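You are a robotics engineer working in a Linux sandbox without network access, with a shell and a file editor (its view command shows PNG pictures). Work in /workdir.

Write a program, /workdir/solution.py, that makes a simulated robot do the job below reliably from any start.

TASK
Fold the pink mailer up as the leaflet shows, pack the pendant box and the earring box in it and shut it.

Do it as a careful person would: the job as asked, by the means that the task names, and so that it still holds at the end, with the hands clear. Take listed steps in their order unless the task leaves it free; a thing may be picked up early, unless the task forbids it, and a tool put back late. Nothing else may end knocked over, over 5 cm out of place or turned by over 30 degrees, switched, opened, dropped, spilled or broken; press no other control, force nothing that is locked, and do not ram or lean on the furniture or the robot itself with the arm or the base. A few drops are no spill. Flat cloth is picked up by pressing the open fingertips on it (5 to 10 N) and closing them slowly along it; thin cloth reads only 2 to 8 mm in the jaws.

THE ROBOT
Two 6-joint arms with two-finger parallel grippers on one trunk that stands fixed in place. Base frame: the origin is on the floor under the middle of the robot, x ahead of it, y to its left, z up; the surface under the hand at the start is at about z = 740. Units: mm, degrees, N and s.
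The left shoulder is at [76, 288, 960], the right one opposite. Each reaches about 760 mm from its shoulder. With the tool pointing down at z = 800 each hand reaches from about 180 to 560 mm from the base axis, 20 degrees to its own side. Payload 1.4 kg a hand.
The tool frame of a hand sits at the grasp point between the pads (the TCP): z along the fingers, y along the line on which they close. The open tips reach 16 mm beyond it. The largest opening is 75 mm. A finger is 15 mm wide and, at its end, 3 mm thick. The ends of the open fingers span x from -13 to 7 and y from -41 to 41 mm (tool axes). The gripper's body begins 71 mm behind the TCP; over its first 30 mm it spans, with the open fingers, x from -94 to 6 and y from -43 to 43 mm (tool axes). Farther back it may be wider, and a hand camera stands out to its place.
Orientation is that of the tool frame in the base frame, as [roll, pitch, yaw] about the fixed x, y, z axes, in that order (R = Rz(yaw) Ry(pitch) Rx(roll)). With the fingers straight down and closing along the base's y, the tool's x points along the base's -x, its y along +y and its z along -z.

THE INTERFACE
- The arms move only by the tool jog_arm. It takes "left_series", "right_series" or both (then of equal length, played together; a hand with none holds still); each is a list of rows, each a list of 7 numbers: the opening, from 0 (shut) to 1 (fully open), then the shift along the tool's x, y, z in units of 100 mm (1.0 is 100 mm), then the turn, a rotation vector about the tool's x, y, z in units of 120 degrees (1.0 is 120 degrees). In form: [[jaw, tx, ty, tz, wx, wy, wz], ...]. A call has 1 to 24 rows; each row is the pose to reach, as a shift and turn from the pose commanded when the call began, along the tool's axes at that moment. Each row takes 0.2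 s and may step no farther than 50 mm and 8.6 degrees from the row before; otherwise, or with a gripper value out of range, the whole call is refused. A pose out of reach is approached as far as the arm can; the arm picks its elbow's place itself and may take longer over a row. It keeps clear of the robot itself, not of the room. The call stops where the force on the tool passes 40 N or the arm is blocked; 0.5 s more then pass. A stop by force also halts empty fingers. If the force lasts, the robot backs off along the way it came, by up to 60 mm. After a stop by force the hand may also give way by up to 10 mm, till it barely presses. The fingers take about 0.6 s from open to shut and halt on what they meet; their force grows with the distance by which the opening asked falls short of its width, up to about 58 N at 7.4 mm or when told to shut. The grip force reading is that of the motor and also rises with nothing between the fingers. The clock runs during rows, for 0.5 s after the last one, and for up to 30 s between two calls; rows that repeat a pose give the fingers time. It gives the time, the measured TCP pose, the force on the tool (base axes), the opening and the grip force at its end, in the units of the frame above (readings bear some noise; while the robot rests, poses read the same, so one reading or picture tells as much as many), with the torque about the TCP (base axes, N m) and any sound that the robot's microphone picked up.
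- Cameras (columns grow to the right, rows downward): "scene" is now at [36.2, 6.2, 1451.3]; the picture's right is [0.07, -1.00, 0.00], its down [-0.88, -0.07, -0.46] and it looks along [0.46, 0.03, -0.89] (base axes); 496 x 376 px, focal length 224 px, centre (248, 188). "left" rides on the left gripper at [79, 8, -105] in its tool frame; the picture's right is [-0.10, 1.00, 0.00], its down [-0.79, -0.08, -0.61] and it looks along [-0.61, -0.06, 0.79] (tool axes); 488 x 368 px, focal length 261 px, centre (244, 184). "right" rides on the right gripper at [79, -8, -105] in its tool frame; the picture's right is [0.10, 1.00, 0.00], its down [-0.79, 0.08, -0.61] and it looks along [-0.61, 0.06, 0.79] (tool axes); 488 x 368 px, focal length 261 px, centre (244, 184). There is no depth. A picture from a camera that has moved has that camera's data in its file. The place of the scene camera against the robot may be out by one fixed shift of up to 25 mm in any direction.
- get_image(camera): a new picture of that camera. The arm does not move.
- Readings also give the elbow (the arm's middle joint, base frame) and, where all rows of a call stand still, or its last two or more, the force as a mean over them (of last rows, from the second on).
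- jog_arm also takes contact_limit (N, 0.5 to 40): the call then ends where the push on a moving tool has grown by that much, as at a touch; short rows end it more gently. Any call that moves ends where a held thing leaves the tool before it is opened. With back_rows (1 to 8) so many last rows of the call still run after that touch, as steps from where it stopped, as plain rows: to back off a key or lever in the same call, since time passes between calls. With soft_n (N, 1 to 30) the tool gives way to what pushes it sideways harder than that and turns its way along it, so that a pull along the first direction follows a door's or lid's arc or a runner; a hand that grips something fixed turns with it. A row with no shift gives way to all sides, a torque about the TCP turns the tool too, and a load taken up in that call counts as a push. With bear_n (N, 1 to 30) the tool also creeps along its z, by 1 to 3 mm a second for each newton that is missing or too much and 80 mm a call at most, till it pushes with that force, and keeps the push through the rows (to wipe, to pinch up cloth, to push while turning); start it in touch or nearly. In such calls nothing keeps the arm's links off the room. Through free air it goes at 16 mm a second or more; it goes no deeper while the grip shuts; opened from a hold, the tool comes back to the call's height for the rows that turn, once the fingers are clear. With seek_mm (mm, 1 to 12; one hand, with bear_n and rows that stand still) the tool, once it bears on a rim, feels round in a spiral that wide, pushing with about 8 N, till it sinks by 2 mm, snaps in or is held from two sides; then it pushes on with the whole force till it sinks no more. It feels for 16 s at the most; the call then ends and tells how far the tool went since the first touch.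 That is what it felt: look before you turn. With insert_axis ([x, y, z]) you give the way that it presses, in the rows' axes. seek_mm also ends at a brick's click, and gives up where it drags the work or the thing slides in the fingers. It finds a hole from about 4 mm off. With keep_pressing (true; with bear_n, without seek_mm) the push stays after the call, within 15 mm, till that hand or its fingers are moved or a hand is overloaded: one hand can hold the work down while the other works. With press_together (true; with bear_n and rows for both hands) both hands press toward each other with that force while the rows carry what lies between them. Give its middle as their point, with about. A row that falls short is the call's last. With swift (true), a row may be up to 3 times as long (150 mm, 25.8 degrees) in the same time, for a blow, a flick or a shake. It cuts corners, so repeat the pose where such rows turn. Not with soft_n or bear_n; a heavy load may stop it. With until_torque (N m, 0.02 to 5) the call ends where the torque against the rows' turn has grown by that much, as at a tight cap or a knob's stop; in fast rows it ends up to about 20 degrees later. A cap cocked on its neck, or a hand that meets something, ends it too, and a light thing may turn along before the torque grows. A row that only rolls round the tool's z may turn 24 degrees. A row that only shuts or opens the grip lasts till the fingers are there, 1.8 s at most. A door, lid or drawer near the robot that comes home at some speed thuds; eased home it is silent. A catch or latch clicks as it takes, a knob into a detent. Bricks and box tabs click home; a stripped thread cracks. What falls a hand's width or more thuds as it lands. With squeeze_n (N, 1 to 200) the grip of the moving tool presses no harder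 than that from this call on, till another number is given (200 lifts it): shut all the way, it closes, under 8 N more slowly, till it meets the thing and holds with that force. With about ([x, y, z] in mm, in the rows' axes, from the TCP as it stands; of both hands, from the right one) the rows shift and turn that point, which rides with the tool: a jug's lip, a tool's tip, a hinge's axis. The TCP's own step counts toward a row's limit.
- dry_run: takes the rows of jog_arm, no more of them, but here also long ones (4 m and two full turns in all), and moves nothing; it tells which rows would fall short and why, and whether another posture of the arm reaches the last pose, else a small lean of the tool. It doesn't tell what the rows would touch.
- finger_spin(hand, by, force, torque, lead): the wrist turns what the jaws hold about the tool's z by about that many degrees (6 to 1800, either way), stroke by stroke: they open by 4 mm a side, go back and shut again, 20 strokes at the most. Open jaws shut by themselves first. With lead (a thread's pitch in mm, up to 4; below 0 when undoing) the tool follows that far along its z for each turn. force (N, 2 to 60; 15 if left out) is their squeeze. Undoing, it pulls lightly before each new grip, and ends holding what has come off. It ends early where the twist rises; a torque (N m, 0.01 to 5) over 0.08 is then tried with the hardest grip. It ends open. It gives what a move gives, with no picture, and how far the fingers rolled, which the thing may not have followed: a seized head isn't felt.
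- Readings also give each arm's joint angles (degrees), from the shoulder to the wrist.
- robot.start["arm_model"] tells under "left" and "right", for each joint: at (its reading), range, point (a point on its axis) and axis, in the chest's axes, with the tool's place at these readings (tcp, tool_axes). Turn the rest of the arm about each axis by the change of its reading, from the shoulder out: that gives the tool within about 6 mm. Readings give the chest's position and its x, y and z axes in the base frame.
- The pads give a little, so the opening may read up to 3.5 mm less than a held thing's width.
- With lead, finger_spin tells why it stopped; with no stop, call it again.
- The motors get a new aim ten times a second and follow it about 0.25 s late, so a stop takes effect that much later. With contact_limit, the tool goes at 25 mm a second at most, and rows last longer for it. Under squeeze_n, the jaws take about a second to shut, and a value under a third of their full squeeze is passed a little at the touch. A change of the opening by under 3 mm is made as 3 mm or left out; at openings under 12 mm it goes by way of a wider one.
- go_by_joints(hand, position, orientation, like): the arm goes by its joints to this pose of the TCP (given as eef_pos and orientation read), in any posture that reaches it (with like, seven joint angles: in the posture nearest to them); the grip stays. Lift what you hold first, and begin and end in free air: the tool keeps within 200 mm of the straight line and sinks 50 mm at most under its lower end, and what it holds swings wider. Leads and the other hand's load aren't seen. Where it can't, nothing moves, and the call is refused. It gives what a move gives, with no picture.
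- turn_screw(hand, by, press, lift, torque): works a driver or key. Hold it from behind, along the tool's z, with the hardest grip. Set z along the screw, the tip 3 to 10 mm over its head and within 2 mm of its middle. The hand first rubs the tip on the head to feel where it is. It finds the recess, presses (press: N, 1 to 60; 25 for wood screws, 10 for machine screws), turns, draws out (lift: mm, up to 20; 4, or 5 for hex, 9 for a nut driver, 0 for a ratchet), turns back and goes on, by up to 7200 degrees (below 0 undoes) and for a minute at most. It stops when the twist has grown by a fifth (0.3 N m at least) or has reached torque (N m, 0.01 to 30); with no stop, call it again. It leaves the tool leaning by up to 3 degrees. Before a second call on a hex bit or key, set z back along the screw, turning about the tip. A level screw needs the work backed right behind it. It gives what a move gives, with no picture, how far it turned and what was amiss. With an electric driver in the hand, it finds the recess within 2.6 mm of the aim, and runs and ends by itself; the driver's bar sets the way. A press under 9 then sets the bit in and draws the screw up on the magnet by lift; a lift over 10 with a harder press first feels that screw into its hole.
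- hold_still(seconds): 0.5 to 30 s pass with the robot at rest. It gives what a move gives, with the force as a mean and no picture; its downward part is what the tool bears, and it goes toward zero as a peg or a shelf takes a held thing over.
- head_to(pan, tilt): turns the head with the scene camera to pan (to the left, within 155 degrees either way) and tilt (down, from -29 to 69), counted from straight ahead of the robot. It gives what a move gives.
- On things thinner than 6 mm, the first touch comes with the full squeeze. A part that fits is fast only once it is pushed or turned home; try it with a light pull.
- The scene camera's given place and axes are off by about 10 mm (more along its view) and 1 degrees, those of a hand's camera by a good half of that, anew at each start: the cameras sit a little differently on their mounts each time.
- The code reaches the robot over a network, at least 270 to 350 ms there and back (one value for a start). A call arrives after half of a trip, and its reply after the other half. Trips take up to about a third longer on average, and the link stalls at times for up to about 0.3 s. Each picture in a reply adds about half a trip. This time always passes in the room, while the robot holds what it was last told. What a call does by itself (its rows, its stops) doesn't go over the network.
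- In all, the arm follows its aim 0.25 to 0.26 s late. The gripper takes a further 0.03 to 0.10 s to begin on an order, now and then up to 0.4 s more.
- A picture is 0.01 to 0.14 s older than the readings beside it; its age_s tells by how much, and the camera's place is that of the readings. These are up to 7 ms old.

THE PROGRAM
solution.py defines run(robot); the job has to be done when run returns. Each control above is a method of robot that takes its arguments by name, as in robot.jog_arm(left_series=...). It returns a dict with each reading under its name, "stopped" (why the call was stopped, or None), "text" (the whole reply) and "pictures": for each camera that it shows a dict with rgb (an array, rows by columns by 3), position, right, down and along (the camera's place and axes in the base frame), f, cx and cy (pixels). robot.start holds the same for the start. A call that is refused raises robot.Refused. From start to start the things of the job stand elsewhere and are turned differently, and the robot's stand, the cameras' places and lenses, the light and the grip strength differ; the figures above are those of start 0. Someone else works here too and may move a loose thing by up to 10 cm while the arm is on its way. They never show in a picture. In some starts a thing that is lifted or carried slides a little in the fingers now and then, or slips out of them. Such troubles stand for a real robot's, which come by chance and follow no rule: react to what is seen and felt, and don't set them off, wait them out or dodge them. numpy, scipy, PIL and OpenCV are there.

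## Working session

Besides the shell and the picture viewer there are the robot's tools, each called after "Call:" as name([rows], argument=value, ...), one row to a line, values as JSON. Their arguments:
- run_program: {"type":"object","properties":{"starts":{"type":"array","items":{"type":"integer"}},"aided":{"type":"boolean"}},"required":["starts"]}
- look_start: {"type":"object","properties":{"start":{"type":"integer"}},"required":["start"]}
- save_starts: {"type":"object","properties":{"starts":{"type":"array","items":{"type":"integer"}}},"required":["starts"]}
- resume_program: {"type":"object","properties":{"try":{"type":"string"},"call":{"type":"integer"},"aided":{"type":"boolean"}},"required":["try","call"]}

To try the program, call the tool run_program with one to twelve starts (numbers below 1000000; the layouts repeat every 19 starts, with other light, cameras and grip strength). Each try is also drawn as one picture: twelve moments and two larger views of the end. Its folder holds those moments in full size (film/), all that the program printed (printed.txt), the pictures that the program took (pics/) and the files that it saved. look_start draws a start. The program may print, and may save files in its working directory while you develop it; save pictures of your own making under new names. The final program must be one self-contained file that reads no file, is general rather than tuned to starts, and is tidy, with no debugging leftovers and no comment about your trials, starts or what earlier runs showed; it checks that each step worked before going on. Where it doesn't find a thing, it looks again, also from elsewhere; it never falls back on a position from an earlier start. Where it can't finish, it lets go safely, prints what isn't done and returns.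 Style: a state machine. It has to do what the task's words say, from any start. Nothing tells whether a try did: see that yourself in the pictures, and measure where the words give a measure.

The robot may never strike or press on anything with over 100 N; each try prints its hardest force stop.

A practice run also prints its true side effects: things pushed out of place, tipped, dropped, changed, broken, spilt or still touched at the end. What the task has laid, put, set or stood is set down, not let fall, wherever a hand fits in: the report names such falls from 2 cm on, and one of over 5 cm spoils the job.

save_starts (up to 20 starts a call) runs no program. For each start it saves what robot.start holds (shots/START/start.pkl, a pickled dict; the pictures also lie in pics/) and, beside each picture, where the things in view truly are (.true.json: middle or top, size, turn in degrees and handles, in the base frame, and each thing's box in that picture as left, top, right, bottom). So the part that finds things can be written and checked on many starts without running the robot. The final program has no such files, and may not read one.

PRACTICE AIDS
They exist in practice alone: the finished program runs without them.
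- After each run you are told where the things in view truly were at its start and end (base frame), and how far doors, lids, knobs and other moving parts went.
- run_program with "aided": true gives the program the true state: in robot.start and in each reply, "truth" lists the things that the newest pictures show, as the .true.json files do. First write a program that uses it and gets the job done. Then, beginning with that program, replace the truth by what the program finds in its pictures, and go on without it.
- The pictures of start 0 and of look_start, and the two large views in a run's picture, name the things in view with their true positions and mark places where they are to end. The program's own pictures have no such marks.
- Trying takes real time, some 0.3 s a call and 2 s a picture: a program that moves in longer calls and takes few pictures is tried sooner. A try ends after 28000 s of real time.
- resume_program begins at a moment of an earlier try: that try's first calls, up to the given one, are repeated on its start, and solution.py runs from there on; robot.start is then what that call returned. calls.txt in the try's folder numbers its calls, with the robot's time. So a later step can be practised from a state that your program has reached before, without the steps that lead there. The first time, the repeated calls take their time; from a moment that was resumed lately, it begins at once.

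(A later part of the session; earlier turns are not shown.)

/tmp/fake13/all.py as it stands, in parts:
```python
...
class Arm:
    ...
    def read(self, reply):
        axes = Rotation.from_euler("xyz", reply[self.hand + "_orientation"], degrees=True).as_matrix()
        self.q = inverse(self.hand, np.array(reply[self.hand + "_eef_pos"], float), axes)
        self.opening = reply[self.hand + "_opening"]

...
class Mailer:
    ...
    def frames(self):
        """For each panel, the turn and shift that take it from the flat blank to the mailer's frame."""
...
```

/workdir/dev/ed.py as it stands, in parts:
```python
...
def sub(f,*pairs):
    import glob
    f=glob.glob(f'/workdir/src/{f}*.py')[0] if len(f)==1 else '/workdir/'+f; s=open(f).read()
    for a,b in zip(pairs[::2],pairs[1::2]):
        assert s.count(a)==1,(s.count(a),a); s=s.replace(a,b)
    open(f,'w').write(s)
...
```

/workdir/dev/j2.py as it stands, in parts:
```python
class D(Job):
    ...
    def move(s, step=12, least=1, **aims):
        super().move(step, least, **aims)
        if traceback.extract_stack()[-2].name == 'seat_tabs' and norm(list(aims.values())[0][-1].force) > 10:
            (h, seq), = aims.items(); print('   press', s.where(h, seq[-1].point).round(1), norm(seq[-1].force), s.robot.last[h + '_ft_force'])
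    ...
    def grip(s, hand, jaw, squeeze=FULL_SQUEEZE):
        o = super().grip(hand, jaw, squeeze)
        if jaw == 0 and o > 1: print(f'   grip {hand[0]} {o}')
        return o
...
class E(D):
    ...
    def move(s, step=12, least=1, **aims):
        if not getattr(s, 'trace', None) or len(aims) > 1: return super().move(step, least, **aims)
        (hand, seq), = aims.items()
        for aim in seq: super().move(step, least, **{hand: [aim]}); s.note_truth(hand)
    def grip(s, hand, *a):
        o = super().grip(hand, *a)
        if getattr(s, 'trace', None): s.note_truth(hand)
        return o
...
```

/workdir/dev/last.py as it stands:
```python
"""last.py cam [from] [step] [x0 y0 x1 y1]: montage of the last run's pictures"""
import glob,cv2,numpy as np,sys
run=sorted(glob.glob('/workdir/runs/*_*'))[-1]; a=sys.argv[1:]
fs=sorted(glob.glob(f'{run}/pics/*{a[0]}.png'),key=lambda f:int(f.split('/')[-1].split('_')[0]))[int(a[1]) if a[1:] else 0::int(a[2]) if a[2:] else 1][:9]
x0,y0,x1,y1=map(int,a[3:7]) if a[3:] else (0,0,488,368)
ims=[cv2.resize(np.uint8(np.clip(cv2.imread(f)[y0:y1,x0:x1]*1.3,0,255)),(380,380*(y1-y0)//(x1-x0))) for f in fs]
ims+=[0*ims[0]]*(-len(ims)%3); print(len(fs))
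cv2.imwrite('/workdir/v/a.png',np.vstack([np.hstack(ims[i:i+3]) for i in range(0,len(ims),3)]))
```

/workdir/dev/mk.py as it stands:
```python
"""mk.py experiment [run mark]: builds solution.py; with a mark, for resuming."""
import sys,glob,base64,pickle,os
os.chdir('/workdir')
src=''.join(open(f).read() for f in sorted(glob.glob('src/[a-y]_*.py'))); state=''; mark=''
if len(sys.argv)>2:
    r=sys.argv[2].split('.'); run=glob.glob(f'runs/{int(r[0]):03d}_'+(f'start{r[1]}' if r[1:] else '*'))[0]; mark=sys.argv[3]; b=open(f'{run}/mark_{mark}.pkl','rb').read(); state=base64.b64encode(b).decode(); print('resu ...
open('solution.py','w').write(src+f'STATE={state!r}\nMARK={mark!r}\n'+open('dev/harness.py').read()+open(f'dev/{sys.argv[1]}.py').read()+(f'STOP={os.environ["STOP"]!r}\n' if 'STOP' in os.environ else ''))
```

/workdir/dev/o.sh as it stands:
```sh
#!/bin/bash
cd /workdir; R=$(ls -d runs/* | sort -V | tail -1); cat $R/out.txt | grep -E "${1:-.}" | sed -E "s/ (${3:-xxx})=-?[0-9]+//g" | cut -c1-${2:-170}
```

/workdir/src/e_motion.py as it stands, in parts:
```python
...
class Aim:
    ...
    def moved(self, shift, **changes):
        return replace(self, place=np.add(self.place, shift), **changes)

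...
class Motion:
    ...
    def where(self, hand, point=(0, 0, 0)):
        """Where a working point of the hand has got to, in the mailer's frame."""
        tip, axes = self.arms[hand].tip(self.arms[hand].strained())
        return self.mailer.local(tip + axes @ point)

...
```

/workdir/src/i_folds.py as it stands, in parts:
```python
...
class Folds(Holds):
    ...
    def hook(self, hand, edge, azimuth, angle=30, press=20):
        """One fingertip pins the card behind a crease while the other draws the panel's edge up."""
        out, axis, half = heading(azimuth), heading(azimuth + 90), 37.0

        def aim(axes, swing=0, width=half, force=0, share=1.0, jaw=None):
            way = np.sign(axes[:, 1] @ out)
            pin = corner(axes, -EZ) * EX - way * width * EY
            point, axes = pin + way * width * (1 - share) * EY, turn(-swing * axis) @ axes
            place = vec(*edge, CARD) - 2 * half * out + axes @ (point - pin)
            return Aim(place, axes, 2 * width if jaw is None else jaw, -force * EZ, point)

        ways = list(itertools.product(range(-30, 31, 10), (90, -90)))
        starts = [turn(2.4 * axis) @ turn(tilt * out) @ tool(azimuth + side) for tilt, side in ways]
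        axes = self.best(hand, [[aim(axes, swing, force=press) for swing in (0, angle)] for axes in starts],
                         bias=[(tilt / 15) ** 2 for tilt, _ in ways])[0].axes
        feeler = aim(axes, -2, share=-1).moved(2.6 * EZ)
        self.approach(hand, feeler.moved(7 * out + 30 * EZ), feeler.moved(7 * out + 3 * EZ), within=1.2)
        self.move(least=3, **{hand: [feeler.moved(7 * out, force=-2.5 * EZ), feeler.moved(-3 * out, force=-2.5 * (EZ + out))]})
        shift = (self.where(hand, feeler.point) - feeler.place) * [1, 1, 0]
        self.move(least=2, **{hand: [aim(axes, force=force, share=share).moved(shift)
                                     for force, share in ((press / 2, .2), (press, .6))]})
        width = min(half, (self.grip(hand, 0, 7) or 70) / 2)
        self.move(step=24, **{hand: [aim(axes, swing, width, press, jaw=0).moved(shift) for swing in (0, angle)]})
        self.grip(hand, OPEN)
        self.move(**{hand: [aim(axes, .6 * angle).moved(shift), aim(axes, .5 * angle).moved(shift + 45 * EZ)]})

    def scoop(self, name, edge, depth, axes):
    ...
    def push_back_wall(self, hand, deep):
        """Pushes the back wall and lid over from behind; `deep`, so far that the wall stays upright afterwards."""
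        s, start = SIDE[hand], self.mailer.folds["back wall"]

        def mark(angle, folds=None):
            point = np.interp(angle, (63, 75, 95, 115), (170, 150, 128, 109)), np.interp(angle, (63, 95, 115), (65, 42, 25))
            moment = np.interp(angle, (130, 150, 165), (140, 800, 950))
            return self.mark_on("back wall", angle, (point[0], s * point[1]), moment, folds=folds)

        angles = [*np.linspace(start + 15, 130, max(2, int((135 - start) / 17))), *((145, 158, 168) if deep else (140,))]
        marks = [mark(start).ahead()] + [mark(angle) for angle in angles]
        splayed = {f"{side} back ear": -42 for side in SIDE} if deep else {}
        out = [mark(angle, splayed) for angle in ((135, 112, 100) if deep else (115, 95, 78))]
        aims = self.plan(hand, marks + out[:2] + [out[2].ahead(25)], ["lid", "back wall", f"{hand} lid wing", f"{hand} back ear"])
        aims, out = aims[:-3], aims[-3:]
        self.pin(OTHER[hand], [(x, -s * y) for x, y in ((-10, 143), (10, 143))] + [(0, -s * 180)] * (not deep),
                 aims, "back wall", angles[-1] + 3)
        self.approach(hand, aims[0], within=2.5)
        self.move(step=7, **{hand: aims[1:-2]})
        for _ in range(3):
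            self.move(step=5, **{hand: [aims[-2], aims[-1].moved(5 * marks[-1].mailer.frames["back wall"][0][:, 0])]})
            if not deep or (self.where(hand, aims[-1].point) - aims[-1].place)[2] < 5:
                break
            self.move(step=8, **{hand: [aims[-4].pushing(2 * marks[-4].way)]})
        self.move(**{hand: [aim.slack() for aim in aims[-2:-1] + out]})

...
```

Call:
resume_program(try="110_start10", call=87, aided=true)

```text
start 10: the program ran to its end; ended at 287 s after 28 calls; force stops 0; side effects: none; picture: runs/125_start10/film.png
truly, at the start (base frame, mm): pink mailer middle [434.0, 232.0, 741.0], turned -92.0 degrees; pendant box middle [509.0, -93.0, 757.0], turned -23.0 degrees; pink mailer inside top [438.0, 232.0, 743.0], turned -92.0 degrees; earring box middle [468.0, -189.0, 757.0], turned -23.0 degrees; pink mailer right front ear middle [347.0, 126.0, 741.0], turned to -0.0 degrees (shut 90.0, open 0.0); pink mailer front wall middle [349.0, 234.0, 741.0], turned to 0.0 degrees (shut 90.0, open 0.0); pink mailer right outer wall middle [430.0, 112.0, 741.0], turned to -0.0 degrees (shut 90.0, open 0.0); pink mailer right wall top middle [429.0, 77.0, 741.0], turned to 0.0 degrees (shut 90.0, open 0.0); pink mailer left front ear middle [354.0, 343.0, 741.0], turned to -0.0 degrees (shut 90.0, open 0.0); pink mailer right inner wall middle [428.0, 43.0, 741.0], turned to 0.0 degrees (shut 90.0, open 0.0); pink mailer right back ear middle [515.0, 120.0, 741.0], turned to 0.0 degrees (shut 90.0, open 0.0); pink mailer left outer wall middle [438.0, 352.0, 741.0], turned to -0.0 degrees (shut 90.0, open 0.0); pink mailer back wall middle [520.0, 229.0, 741.0], turned to -0.0 degrees (shut 90.0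, open 0.0); pink mailer left wall top middle [439.0, 386.0, 741.0], turned to 0.0 degrees (shut 90.0, open 0.0); pink mailer left back ear middle [522.0, 338.0, 741.0], turned to 0.0 degrees (shut 90.0, open 0.0); pink mailer left inner wall middle [440.0, 421.0, 741.0], turned to 0.0 degrees (shut 90.0, open 0.0)
truly, at the end (base frame, mm): pink mailer middle [333.0, 197.0, 742.0], turned -90.0 degrees; pendant box middle [509.0, -93.0, 757.0], turned -23.0 degrees; pink mailer inside top [337.0, 197.0, 743.0], turned -90.0 degrees; earring box middle [468.0, -189.0, 757.0], turned -23.0 degrees; pink mailer left lid wing middle [503.0, 296.0, 747.0], turned to 13.6 degrees (shut 90.0, open 0.0); pink mailer lid middle [503.0, 197.0, 741.0], turned to 0.0 degrees (shut 90.0, open 0.0); pink mailer left back ear middle [418.0, 306.0, 742.0], turned to 0.3 degrees (shut 90.0, open 0.0); pink mailer tuck flap middle [583.0, 197.0, 742.0], turned to 0.3 degrees (shut 90.0, open 0.0); pink mailer back wall middle [419.0, 197.0, 742.0], turned to -0.1 degrees (shut 90.0, open 0.0); pink mailer left outer wall middle [334.0, 317.0, 742.0], turned to 0.0 degrees (shut 90.0, open 0.0); pink mailer left wall top middle [334.0, 352.0, 742.0], turned to 0.0 degrees (shut 90.0, open 0.0); pink mailer right lid wing middle [503.0, 97.0, 742.0], turned to 0.1 degrees (shut 90.0, open 0.0); pink mailer left inner wall middle [334.0, 387.0, 742.0], turned to 0.0 degrees (shut 90.0, open 0.0); pink mailer right back ear middle [417.0, 88.0, 742.0], turned to 0.4 degrees (shut 90.0, open 0.0); pink mailer left front ear middle [250.0, 306.0, 742.0], turned to 0.0 degrees (shut 90.0, open 0.0); pink mailer right outer wall middle [333.0, 77.0, 742.0], turned to 0.1 degrees (shut 90.0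, open 0.0)
truly, parts that move: pink mailer right front ear turns from 90 (shut) to 0 (open) degrees: -0 at the start, -0 to -0 on the way, 0 at the end; pink mailer front wall turns from 90 (shut) to 0 (open) degrees: 0 at the start, 0 to 0 on the way, 0 at the end; pink mailer right outer wall turns from 90 (shut) to 0 (open) degrees: -0 at the start, -0 to 0.1 on the way, 0.1 at the end; pink mailer right wall top turns from 90 (shut) to 0 (open) degrees: 0 at the start, -0.2 to 0 on the way, -0.1 at the end; pink mailer left front ear turns from 90 (shut) to 0 (open) degrees: -0 at the start, -0 to -0 on the way, 0 at the end; pink mailer right inner wall turns from 90 (shut) to 0 (open) degrees: 0 at the start, 0 to 0.3 on the way, 0 at the end; pink mailer right back ear turns from 90 (shut) to 0 (open) degrees: 0 at the start, 0 to 0.4 on the way, 0.4 at the end; pink mailer left outer wall turns from 90 (shut) to 0 (open) degrees: -0 at the start, -0 to -0 on the way, 0 at the end
```

```bash
cd /workdir; dev/o.sh . 200; python3 dev/last.py left 3 1 120 120 360 330
```

```text
3 hook the left lid wing [call 87 t 254 cpu 1]
plan l cost [2 3] lean 29 to -111 cam 175
~ 91 l tip [185. 100. 5.] aim [188. 101. 7.] jaw 74 m [20. 3. 8.] bw=-0 L=0 lw=0
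~ 97 l tip [184. 100. 6.] aim [188. 101. 4.] jaw 74 m [20. 3. 8.] bw=-0 L=0 lw=0
~ 99 l tip [185. 99. 6.] aim [188. 91. 4.] jaw 74 m [20. 3. 8.] bw=-0 L=0 lw=0
~ 101 l tip [186. 101. 6.] aim [185. 99. 3.] jaw 73 m [20. 3. 8.] bw=-0 L=0 lw=0
~ 103 l tip [187. 100. 6.] aim [185. 99. 3.] jaw 73 m [20. 3. 8.] bw=-0 L=0 lw=0
grip l 71.2
~ 105 l tip [187. 100. 7.] aim [185. 99. 3.] jaw 71 m [20. 3. 8.] bw=-0 L=0 lw=0
~ 107 l tip [187. 98. 7.] aim [185. 97. 3.] jaw 68 m [20. 4. 8.] bw=-0 L=0 lw=0
~ 109 l tip [186. 93. 22.] aim [185. 93. 21.] jaw 64 m [20. 4. 8.] bw=-0 L=0 lw=36
~ 111 l tip [186. 97. 26.] aim [185. 93. 21.] jaw 74 m [20. 4. 8.] bw=-0 L=0 lw=14
~ 113 l tip [185. 102. 17.] aim [185. 97. 14.] jaw 74 m [20. 4. 8.] bw=-0 L=0 lw=14
~ 115 l tip [184. 98. 58.] aim [185. 98. 57.] jaw 75 m [20. 4. 8.] bw=-0 L=0 lw=14
STOPPED
END cpu 0 wall 17 calls 115
9
```

View /workdir/v/a.png

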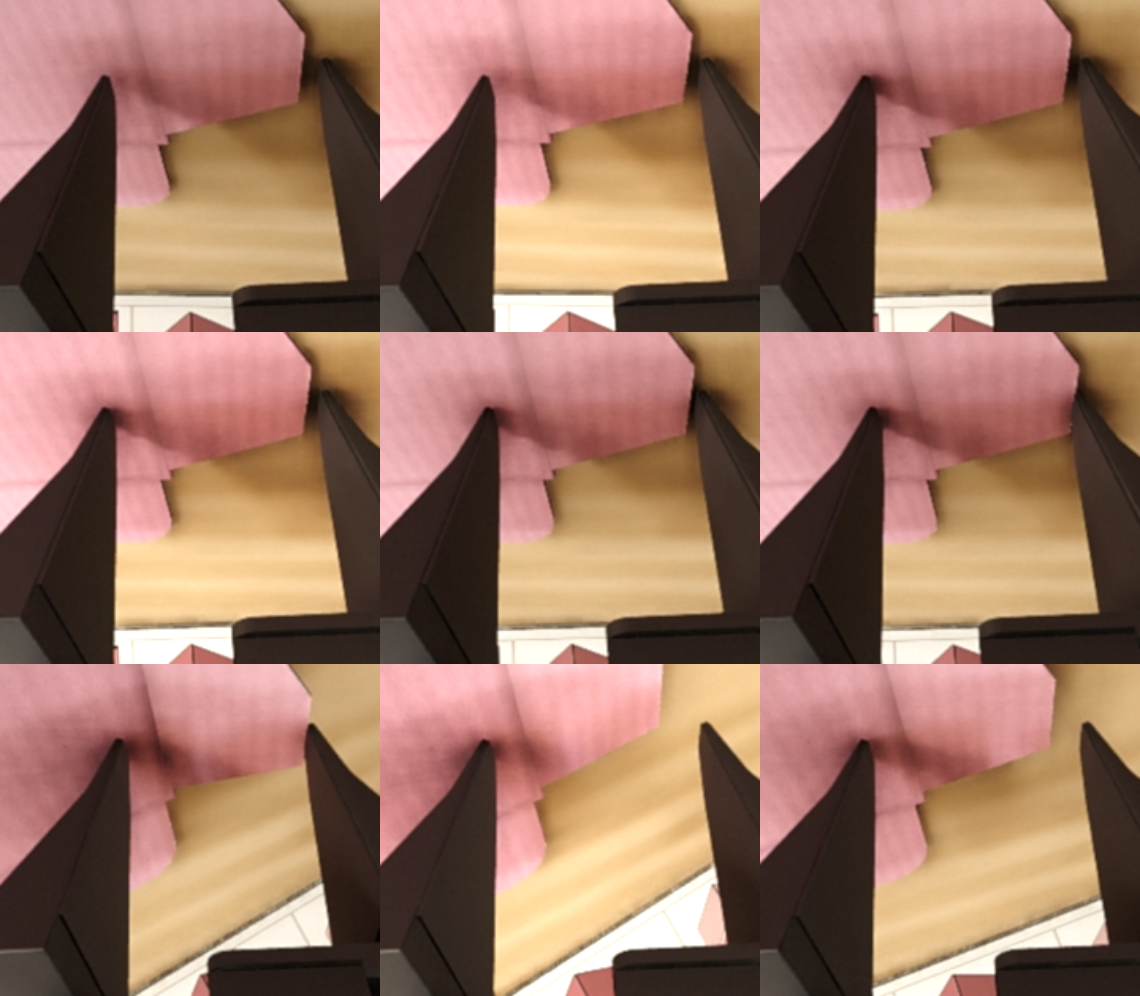

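```bash
cd /workdir; cat dev/ed.py; python3 - <<'P'
exec(open('dev/ed.py').read())
sub('i','''        width = min(half, (self.grip(hand, 0, 7) or 70) / 2)
        self.move(step=24, **{hand: [aim(axes, swing, width, press, jaw=0).moved(shift) for swing in (0, angle)]})
''','''        self.grip(hand, 0, 7)
        for swing, rows in ((0, 4), (4, 10), (angle, 1)):
            width = min(half, self.arms[hand].opening / 2)
            self.move(step=24, least=rows, **{hand: [aim(axes, swing, width, press, jaw=0).moved(shift)]})
''',
'''        for _ in range(3):
            self.move(step=5, **{hand: [aims[-2], aims[-1].moved(5 * marks[-1].mailer.frames["back wall"][0][:, 0])]})
            if not deep or (self.where(hand, aims[-1].point) - aims[-1].place)[2] < 5:
                break
''','''        deepest = aims[-1].moved(5 * marks[-1].mailer.frames["back wall"][0][:, 0])
        for _ in range(3):
            self.move(step=5, **{hand: [aims[-2], deepest]})
            if not deep or (self.where(hand, deepest.point) - aims[-1].place)[2] < 5:
                break
            self.move(least=12, **{hand: [deepest]})
''')
P
STOP="lift the back" python3 dev/mk.py j1 110.10 3
```

```text
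"""helper for edits"""
def sub(f,*pairs):
    import glob
    f=glob.glob(f'/workdir/src/{f}*.py')[0] if len(f)==1 else '/workdir/'+f; s=open(f).read()
    for a,b in zip(pairs[::2],pairs[1::2]):
        assert s.count(a)==1,(s.count(a),a); s=s.replace(a,b)
    open(f,'w').write(s)
def between(f,start,end,new):
    import glob
    f=glob.glob(f'/workdir/src/{f}*.py')[0] if len(f)==1 else '/workdir/'+f; s=open(f).read()
    a=s.index(start); b=s.index(end,a+1) if end else len(s); open(f,'w').write(s[:a]+new+s[b:])
resume 110_start10 call 87
```

Call:
resume_program(try="110_start10", call=87, aided=true)

```text
start 10: the program ran to its end; ended at 287 s after 16 calls; force stops 0; side effects: none; picture: runs/126_start10/film.png
truly, at the start (base frame, mm): pink mailer middle [434.0, 232.0, 741.0], turned -92.0 degrees; pendant box middle [509.0, -93.0, 757.0], turned -23.0 degrees; pink mailer inside top [438.0, 232.0, 743.0], turned -92.0 degrees; earring box middle [468.0, -189.0, 757.0], turned -23.0 degrees; pink mailer right front ear middle [347.0, 126.0, 741.0], turned to -0.0 degrees (shut 90.0, open 0.0); pink mailer front wall middle [349.0, 234.0, 741.0], turned to 0.0 degrees (shut 90.0, open 0.0); pink mailer right outer wall middle [430.0, 112.0, 741.0], turned to -0.0 degrees (shut 90.0, open 0.0); pink mailer right wall top middle [429.0, 77.0, 741.0], turned to 0.0 degrees (shut 90.0, open 0.0); pink mailer left front ear middle [354.0, 343.0, 741.0], turned to -0.0 degrees (shut 90.0, open 0.0); pink mailer right inner wall middle [428.0, 43.0, 741.0], turned to 0.0 degrees (shut 90.0, open 0.0); pink mailer right back ear middle [515.0, 120.0, 741.0], turned to 0.0 degrees (shut 90.0, open 0.0); pink mailer left outer wall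 middle [438.0, 352.0, 741.0], turned to -0.0 degrees (shut 90.0, open 0.0); pink mailer back wall middle [520.0, 229.0, 741.0], turned to -0.0 degrees (shut 90.0, open 0.0); pink mailer left wall top middle [439.0, 386.0, 741.0], turned to 0.0 degrees (shut 90.0, open 0.0); pink mailer left back ear middle [522.0, 338.0, 741.0], turned to 0.0 degrees (shut 90.0, open 0.0); pink mailer left inner wall middle [440.0, 421.0, 741.0], turned to 0.0 degrees (shut 90.0, open 0.0)
truly, at the end (base frame, mm): pink mailer middle [333.0, 195.0, 742.0], turned -91.0 degrees; pendant box middle [509.0, -93.0, 757.0], turned -23.0 degrees; pink mailer inside top [337.0, 195.0, 743.0], turned -91.0 degrees; earring box middle [468.0, -189.0, 757.0], turned -23.0 degrees; pink mailer back wall middle [419.0, 194.0, 742.0], turned to -0.0 degrees (shut 90.0, open 0.0); pink mailer right back ear middle [416.0, 86.0, 742.0], turned to 0.3 degrees (shut 90.0, open 0.0); pink mailer lid middle [502.0, 193.0, 742.0], turned to 0.0 degrees (shut 90.0, open 0.0); pink mailer right lid wing middle [501.0, 93.0, 742.0], turned to 0.0 degrees (shut 90.0, open 0.0); pink mailer right outer wall middle [332.0, 75.0, 742.0], turned to 0.0 degrees (shut 90.0, open 0.0); pink mailer right wall top middle [331.0, 41.0, 742.0], turned to -0.1 degrees (shut 90.0, open 0.0); pink mailer left back ear middle [418.0, 303.0, 742.0], turned to 0.3 degrees (shut 90.0, open 0.0); pink mailer right inner wall middle [331.0, 6.0, 742.0], turned to 0.0 degrees (shut 90.0, open 0.0); pink mailer left lid wing middle [504.0, 293.0, 747.0], turned to 13.3 degrees (shut 90.0, open 0.0); pink mailer tuck flap middle [583.0, 193.0, 742.0], turned to 0.3 degrees (shut 90.0, open 0.0); pink mailer front wall middle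 [248.0, 196.0, 741.0], turned to 0.0 degrees (shut 90.0, open 0.0); pink mailer right front ear middle [248.0, 88.0, 742.0], turned to 0.0 degrees (shut 90.0, open 0.0)
truly, parts that move: pink mailer right front ear turns from 90 (shut) to 0 (open) degrees: -0 at the start, -0 to -0 on the way, 0 at the end; pink mailer front wall turns from 90 (shut) to 0 (open) degrees: 0 at the start, 0 to 0 on the way, 0 at the end; pink mailer right outer wall turns from 90 (shut) to 0 (open) degrees: -0 at the start, -0 to -0 on the way, 0 at the end; pink mailer right wall top turns from 90 (shut) to 0 (open) degrees: 0 at the start, -0.1 to 0 on the way, -0.1 at the end; pink mailer left front ear turns from 90 (shut) to 0 (open) degrees: -0 at the start, -0 to 0.1 on the way, 0.1 at the end; pink mailer right inner wall turns from 90 (shut) to 0 (open) degrees: 0 at the start, 0 to 0 on the way, 0 at the end; pink mailer right back ear turns from 90 (shut) to 0 (open) degrees: 0 at the start, 0 to 0.4 on the way, 0.3 at the end; pink mailer left outer wall turns from 90 (shut) to 0 (open) degrees: -0 at the start, -0 to 0.1 on the way, 0.1 at the end
```

```bash
cd /workdir; dev/o.sh . 200; grep -n "opening" src/b_arm.py
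```

```text
3 hook the left lid wing [call 87 t 254 cpu 0]
plan l cost [2 3] lean 29 to -111 cam 175
grip l 63.2
look 0.000/23 0.000/35 at [326. 192. -1.] off [0.1 0.5 -0.1] lw=14
4 lift the back wall [call 103 t 286 cpu 2]
STOPPED
END cpu 1 wall 18 calls 103
84:def hand_distance(points, opening):
87:    depth, gap = 16 - z, y - opening / 2
90:    body = np.maximum.reduce([z + 71, -101 - z, x - 6, -94 - x, y - max(45, opening / 2 + 27)])
96:def hand_balls(opening):
98:    points = [sheet(vec(-94, -max(45, opening / 2 + 27), z), 100 * EX, 2 * max(45, opening / 2 + 27) * EY, 25)
101:        y = s * (opening / 2 + 1.5 + .29 * depth)
127:        self.jaw = self.asked = min(self.opening, OPEN)  # the opening that is planned, and the one last sent
135:        self.opening = reply[self.hand + "_opening"]
185:    def outline(self, q, opening):
187:        (tcp, axes), hand = self.frame(q), hand_balls(opening)
190:    def blockers(self, q, opening):
194:            parts.append([(x, s * (opening / 2 + y), 16 - depth, 2) for depth in (0, 87) for x in (7, -7 - depth)
202:    def clearance(self, postures, opening, obstacles):
208:            fingers, rest = hand_distance((points - tcp[batch, None]) @ axes[batch], float(opening))
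215:    def headroom(self, postures, opening):
217:        (tcp, axes), hand = self.frame(postures), hand_balls(opening)
```

```bash
cd /workdir; python3 dev/mk.py j1
```

```text
(no output)
```

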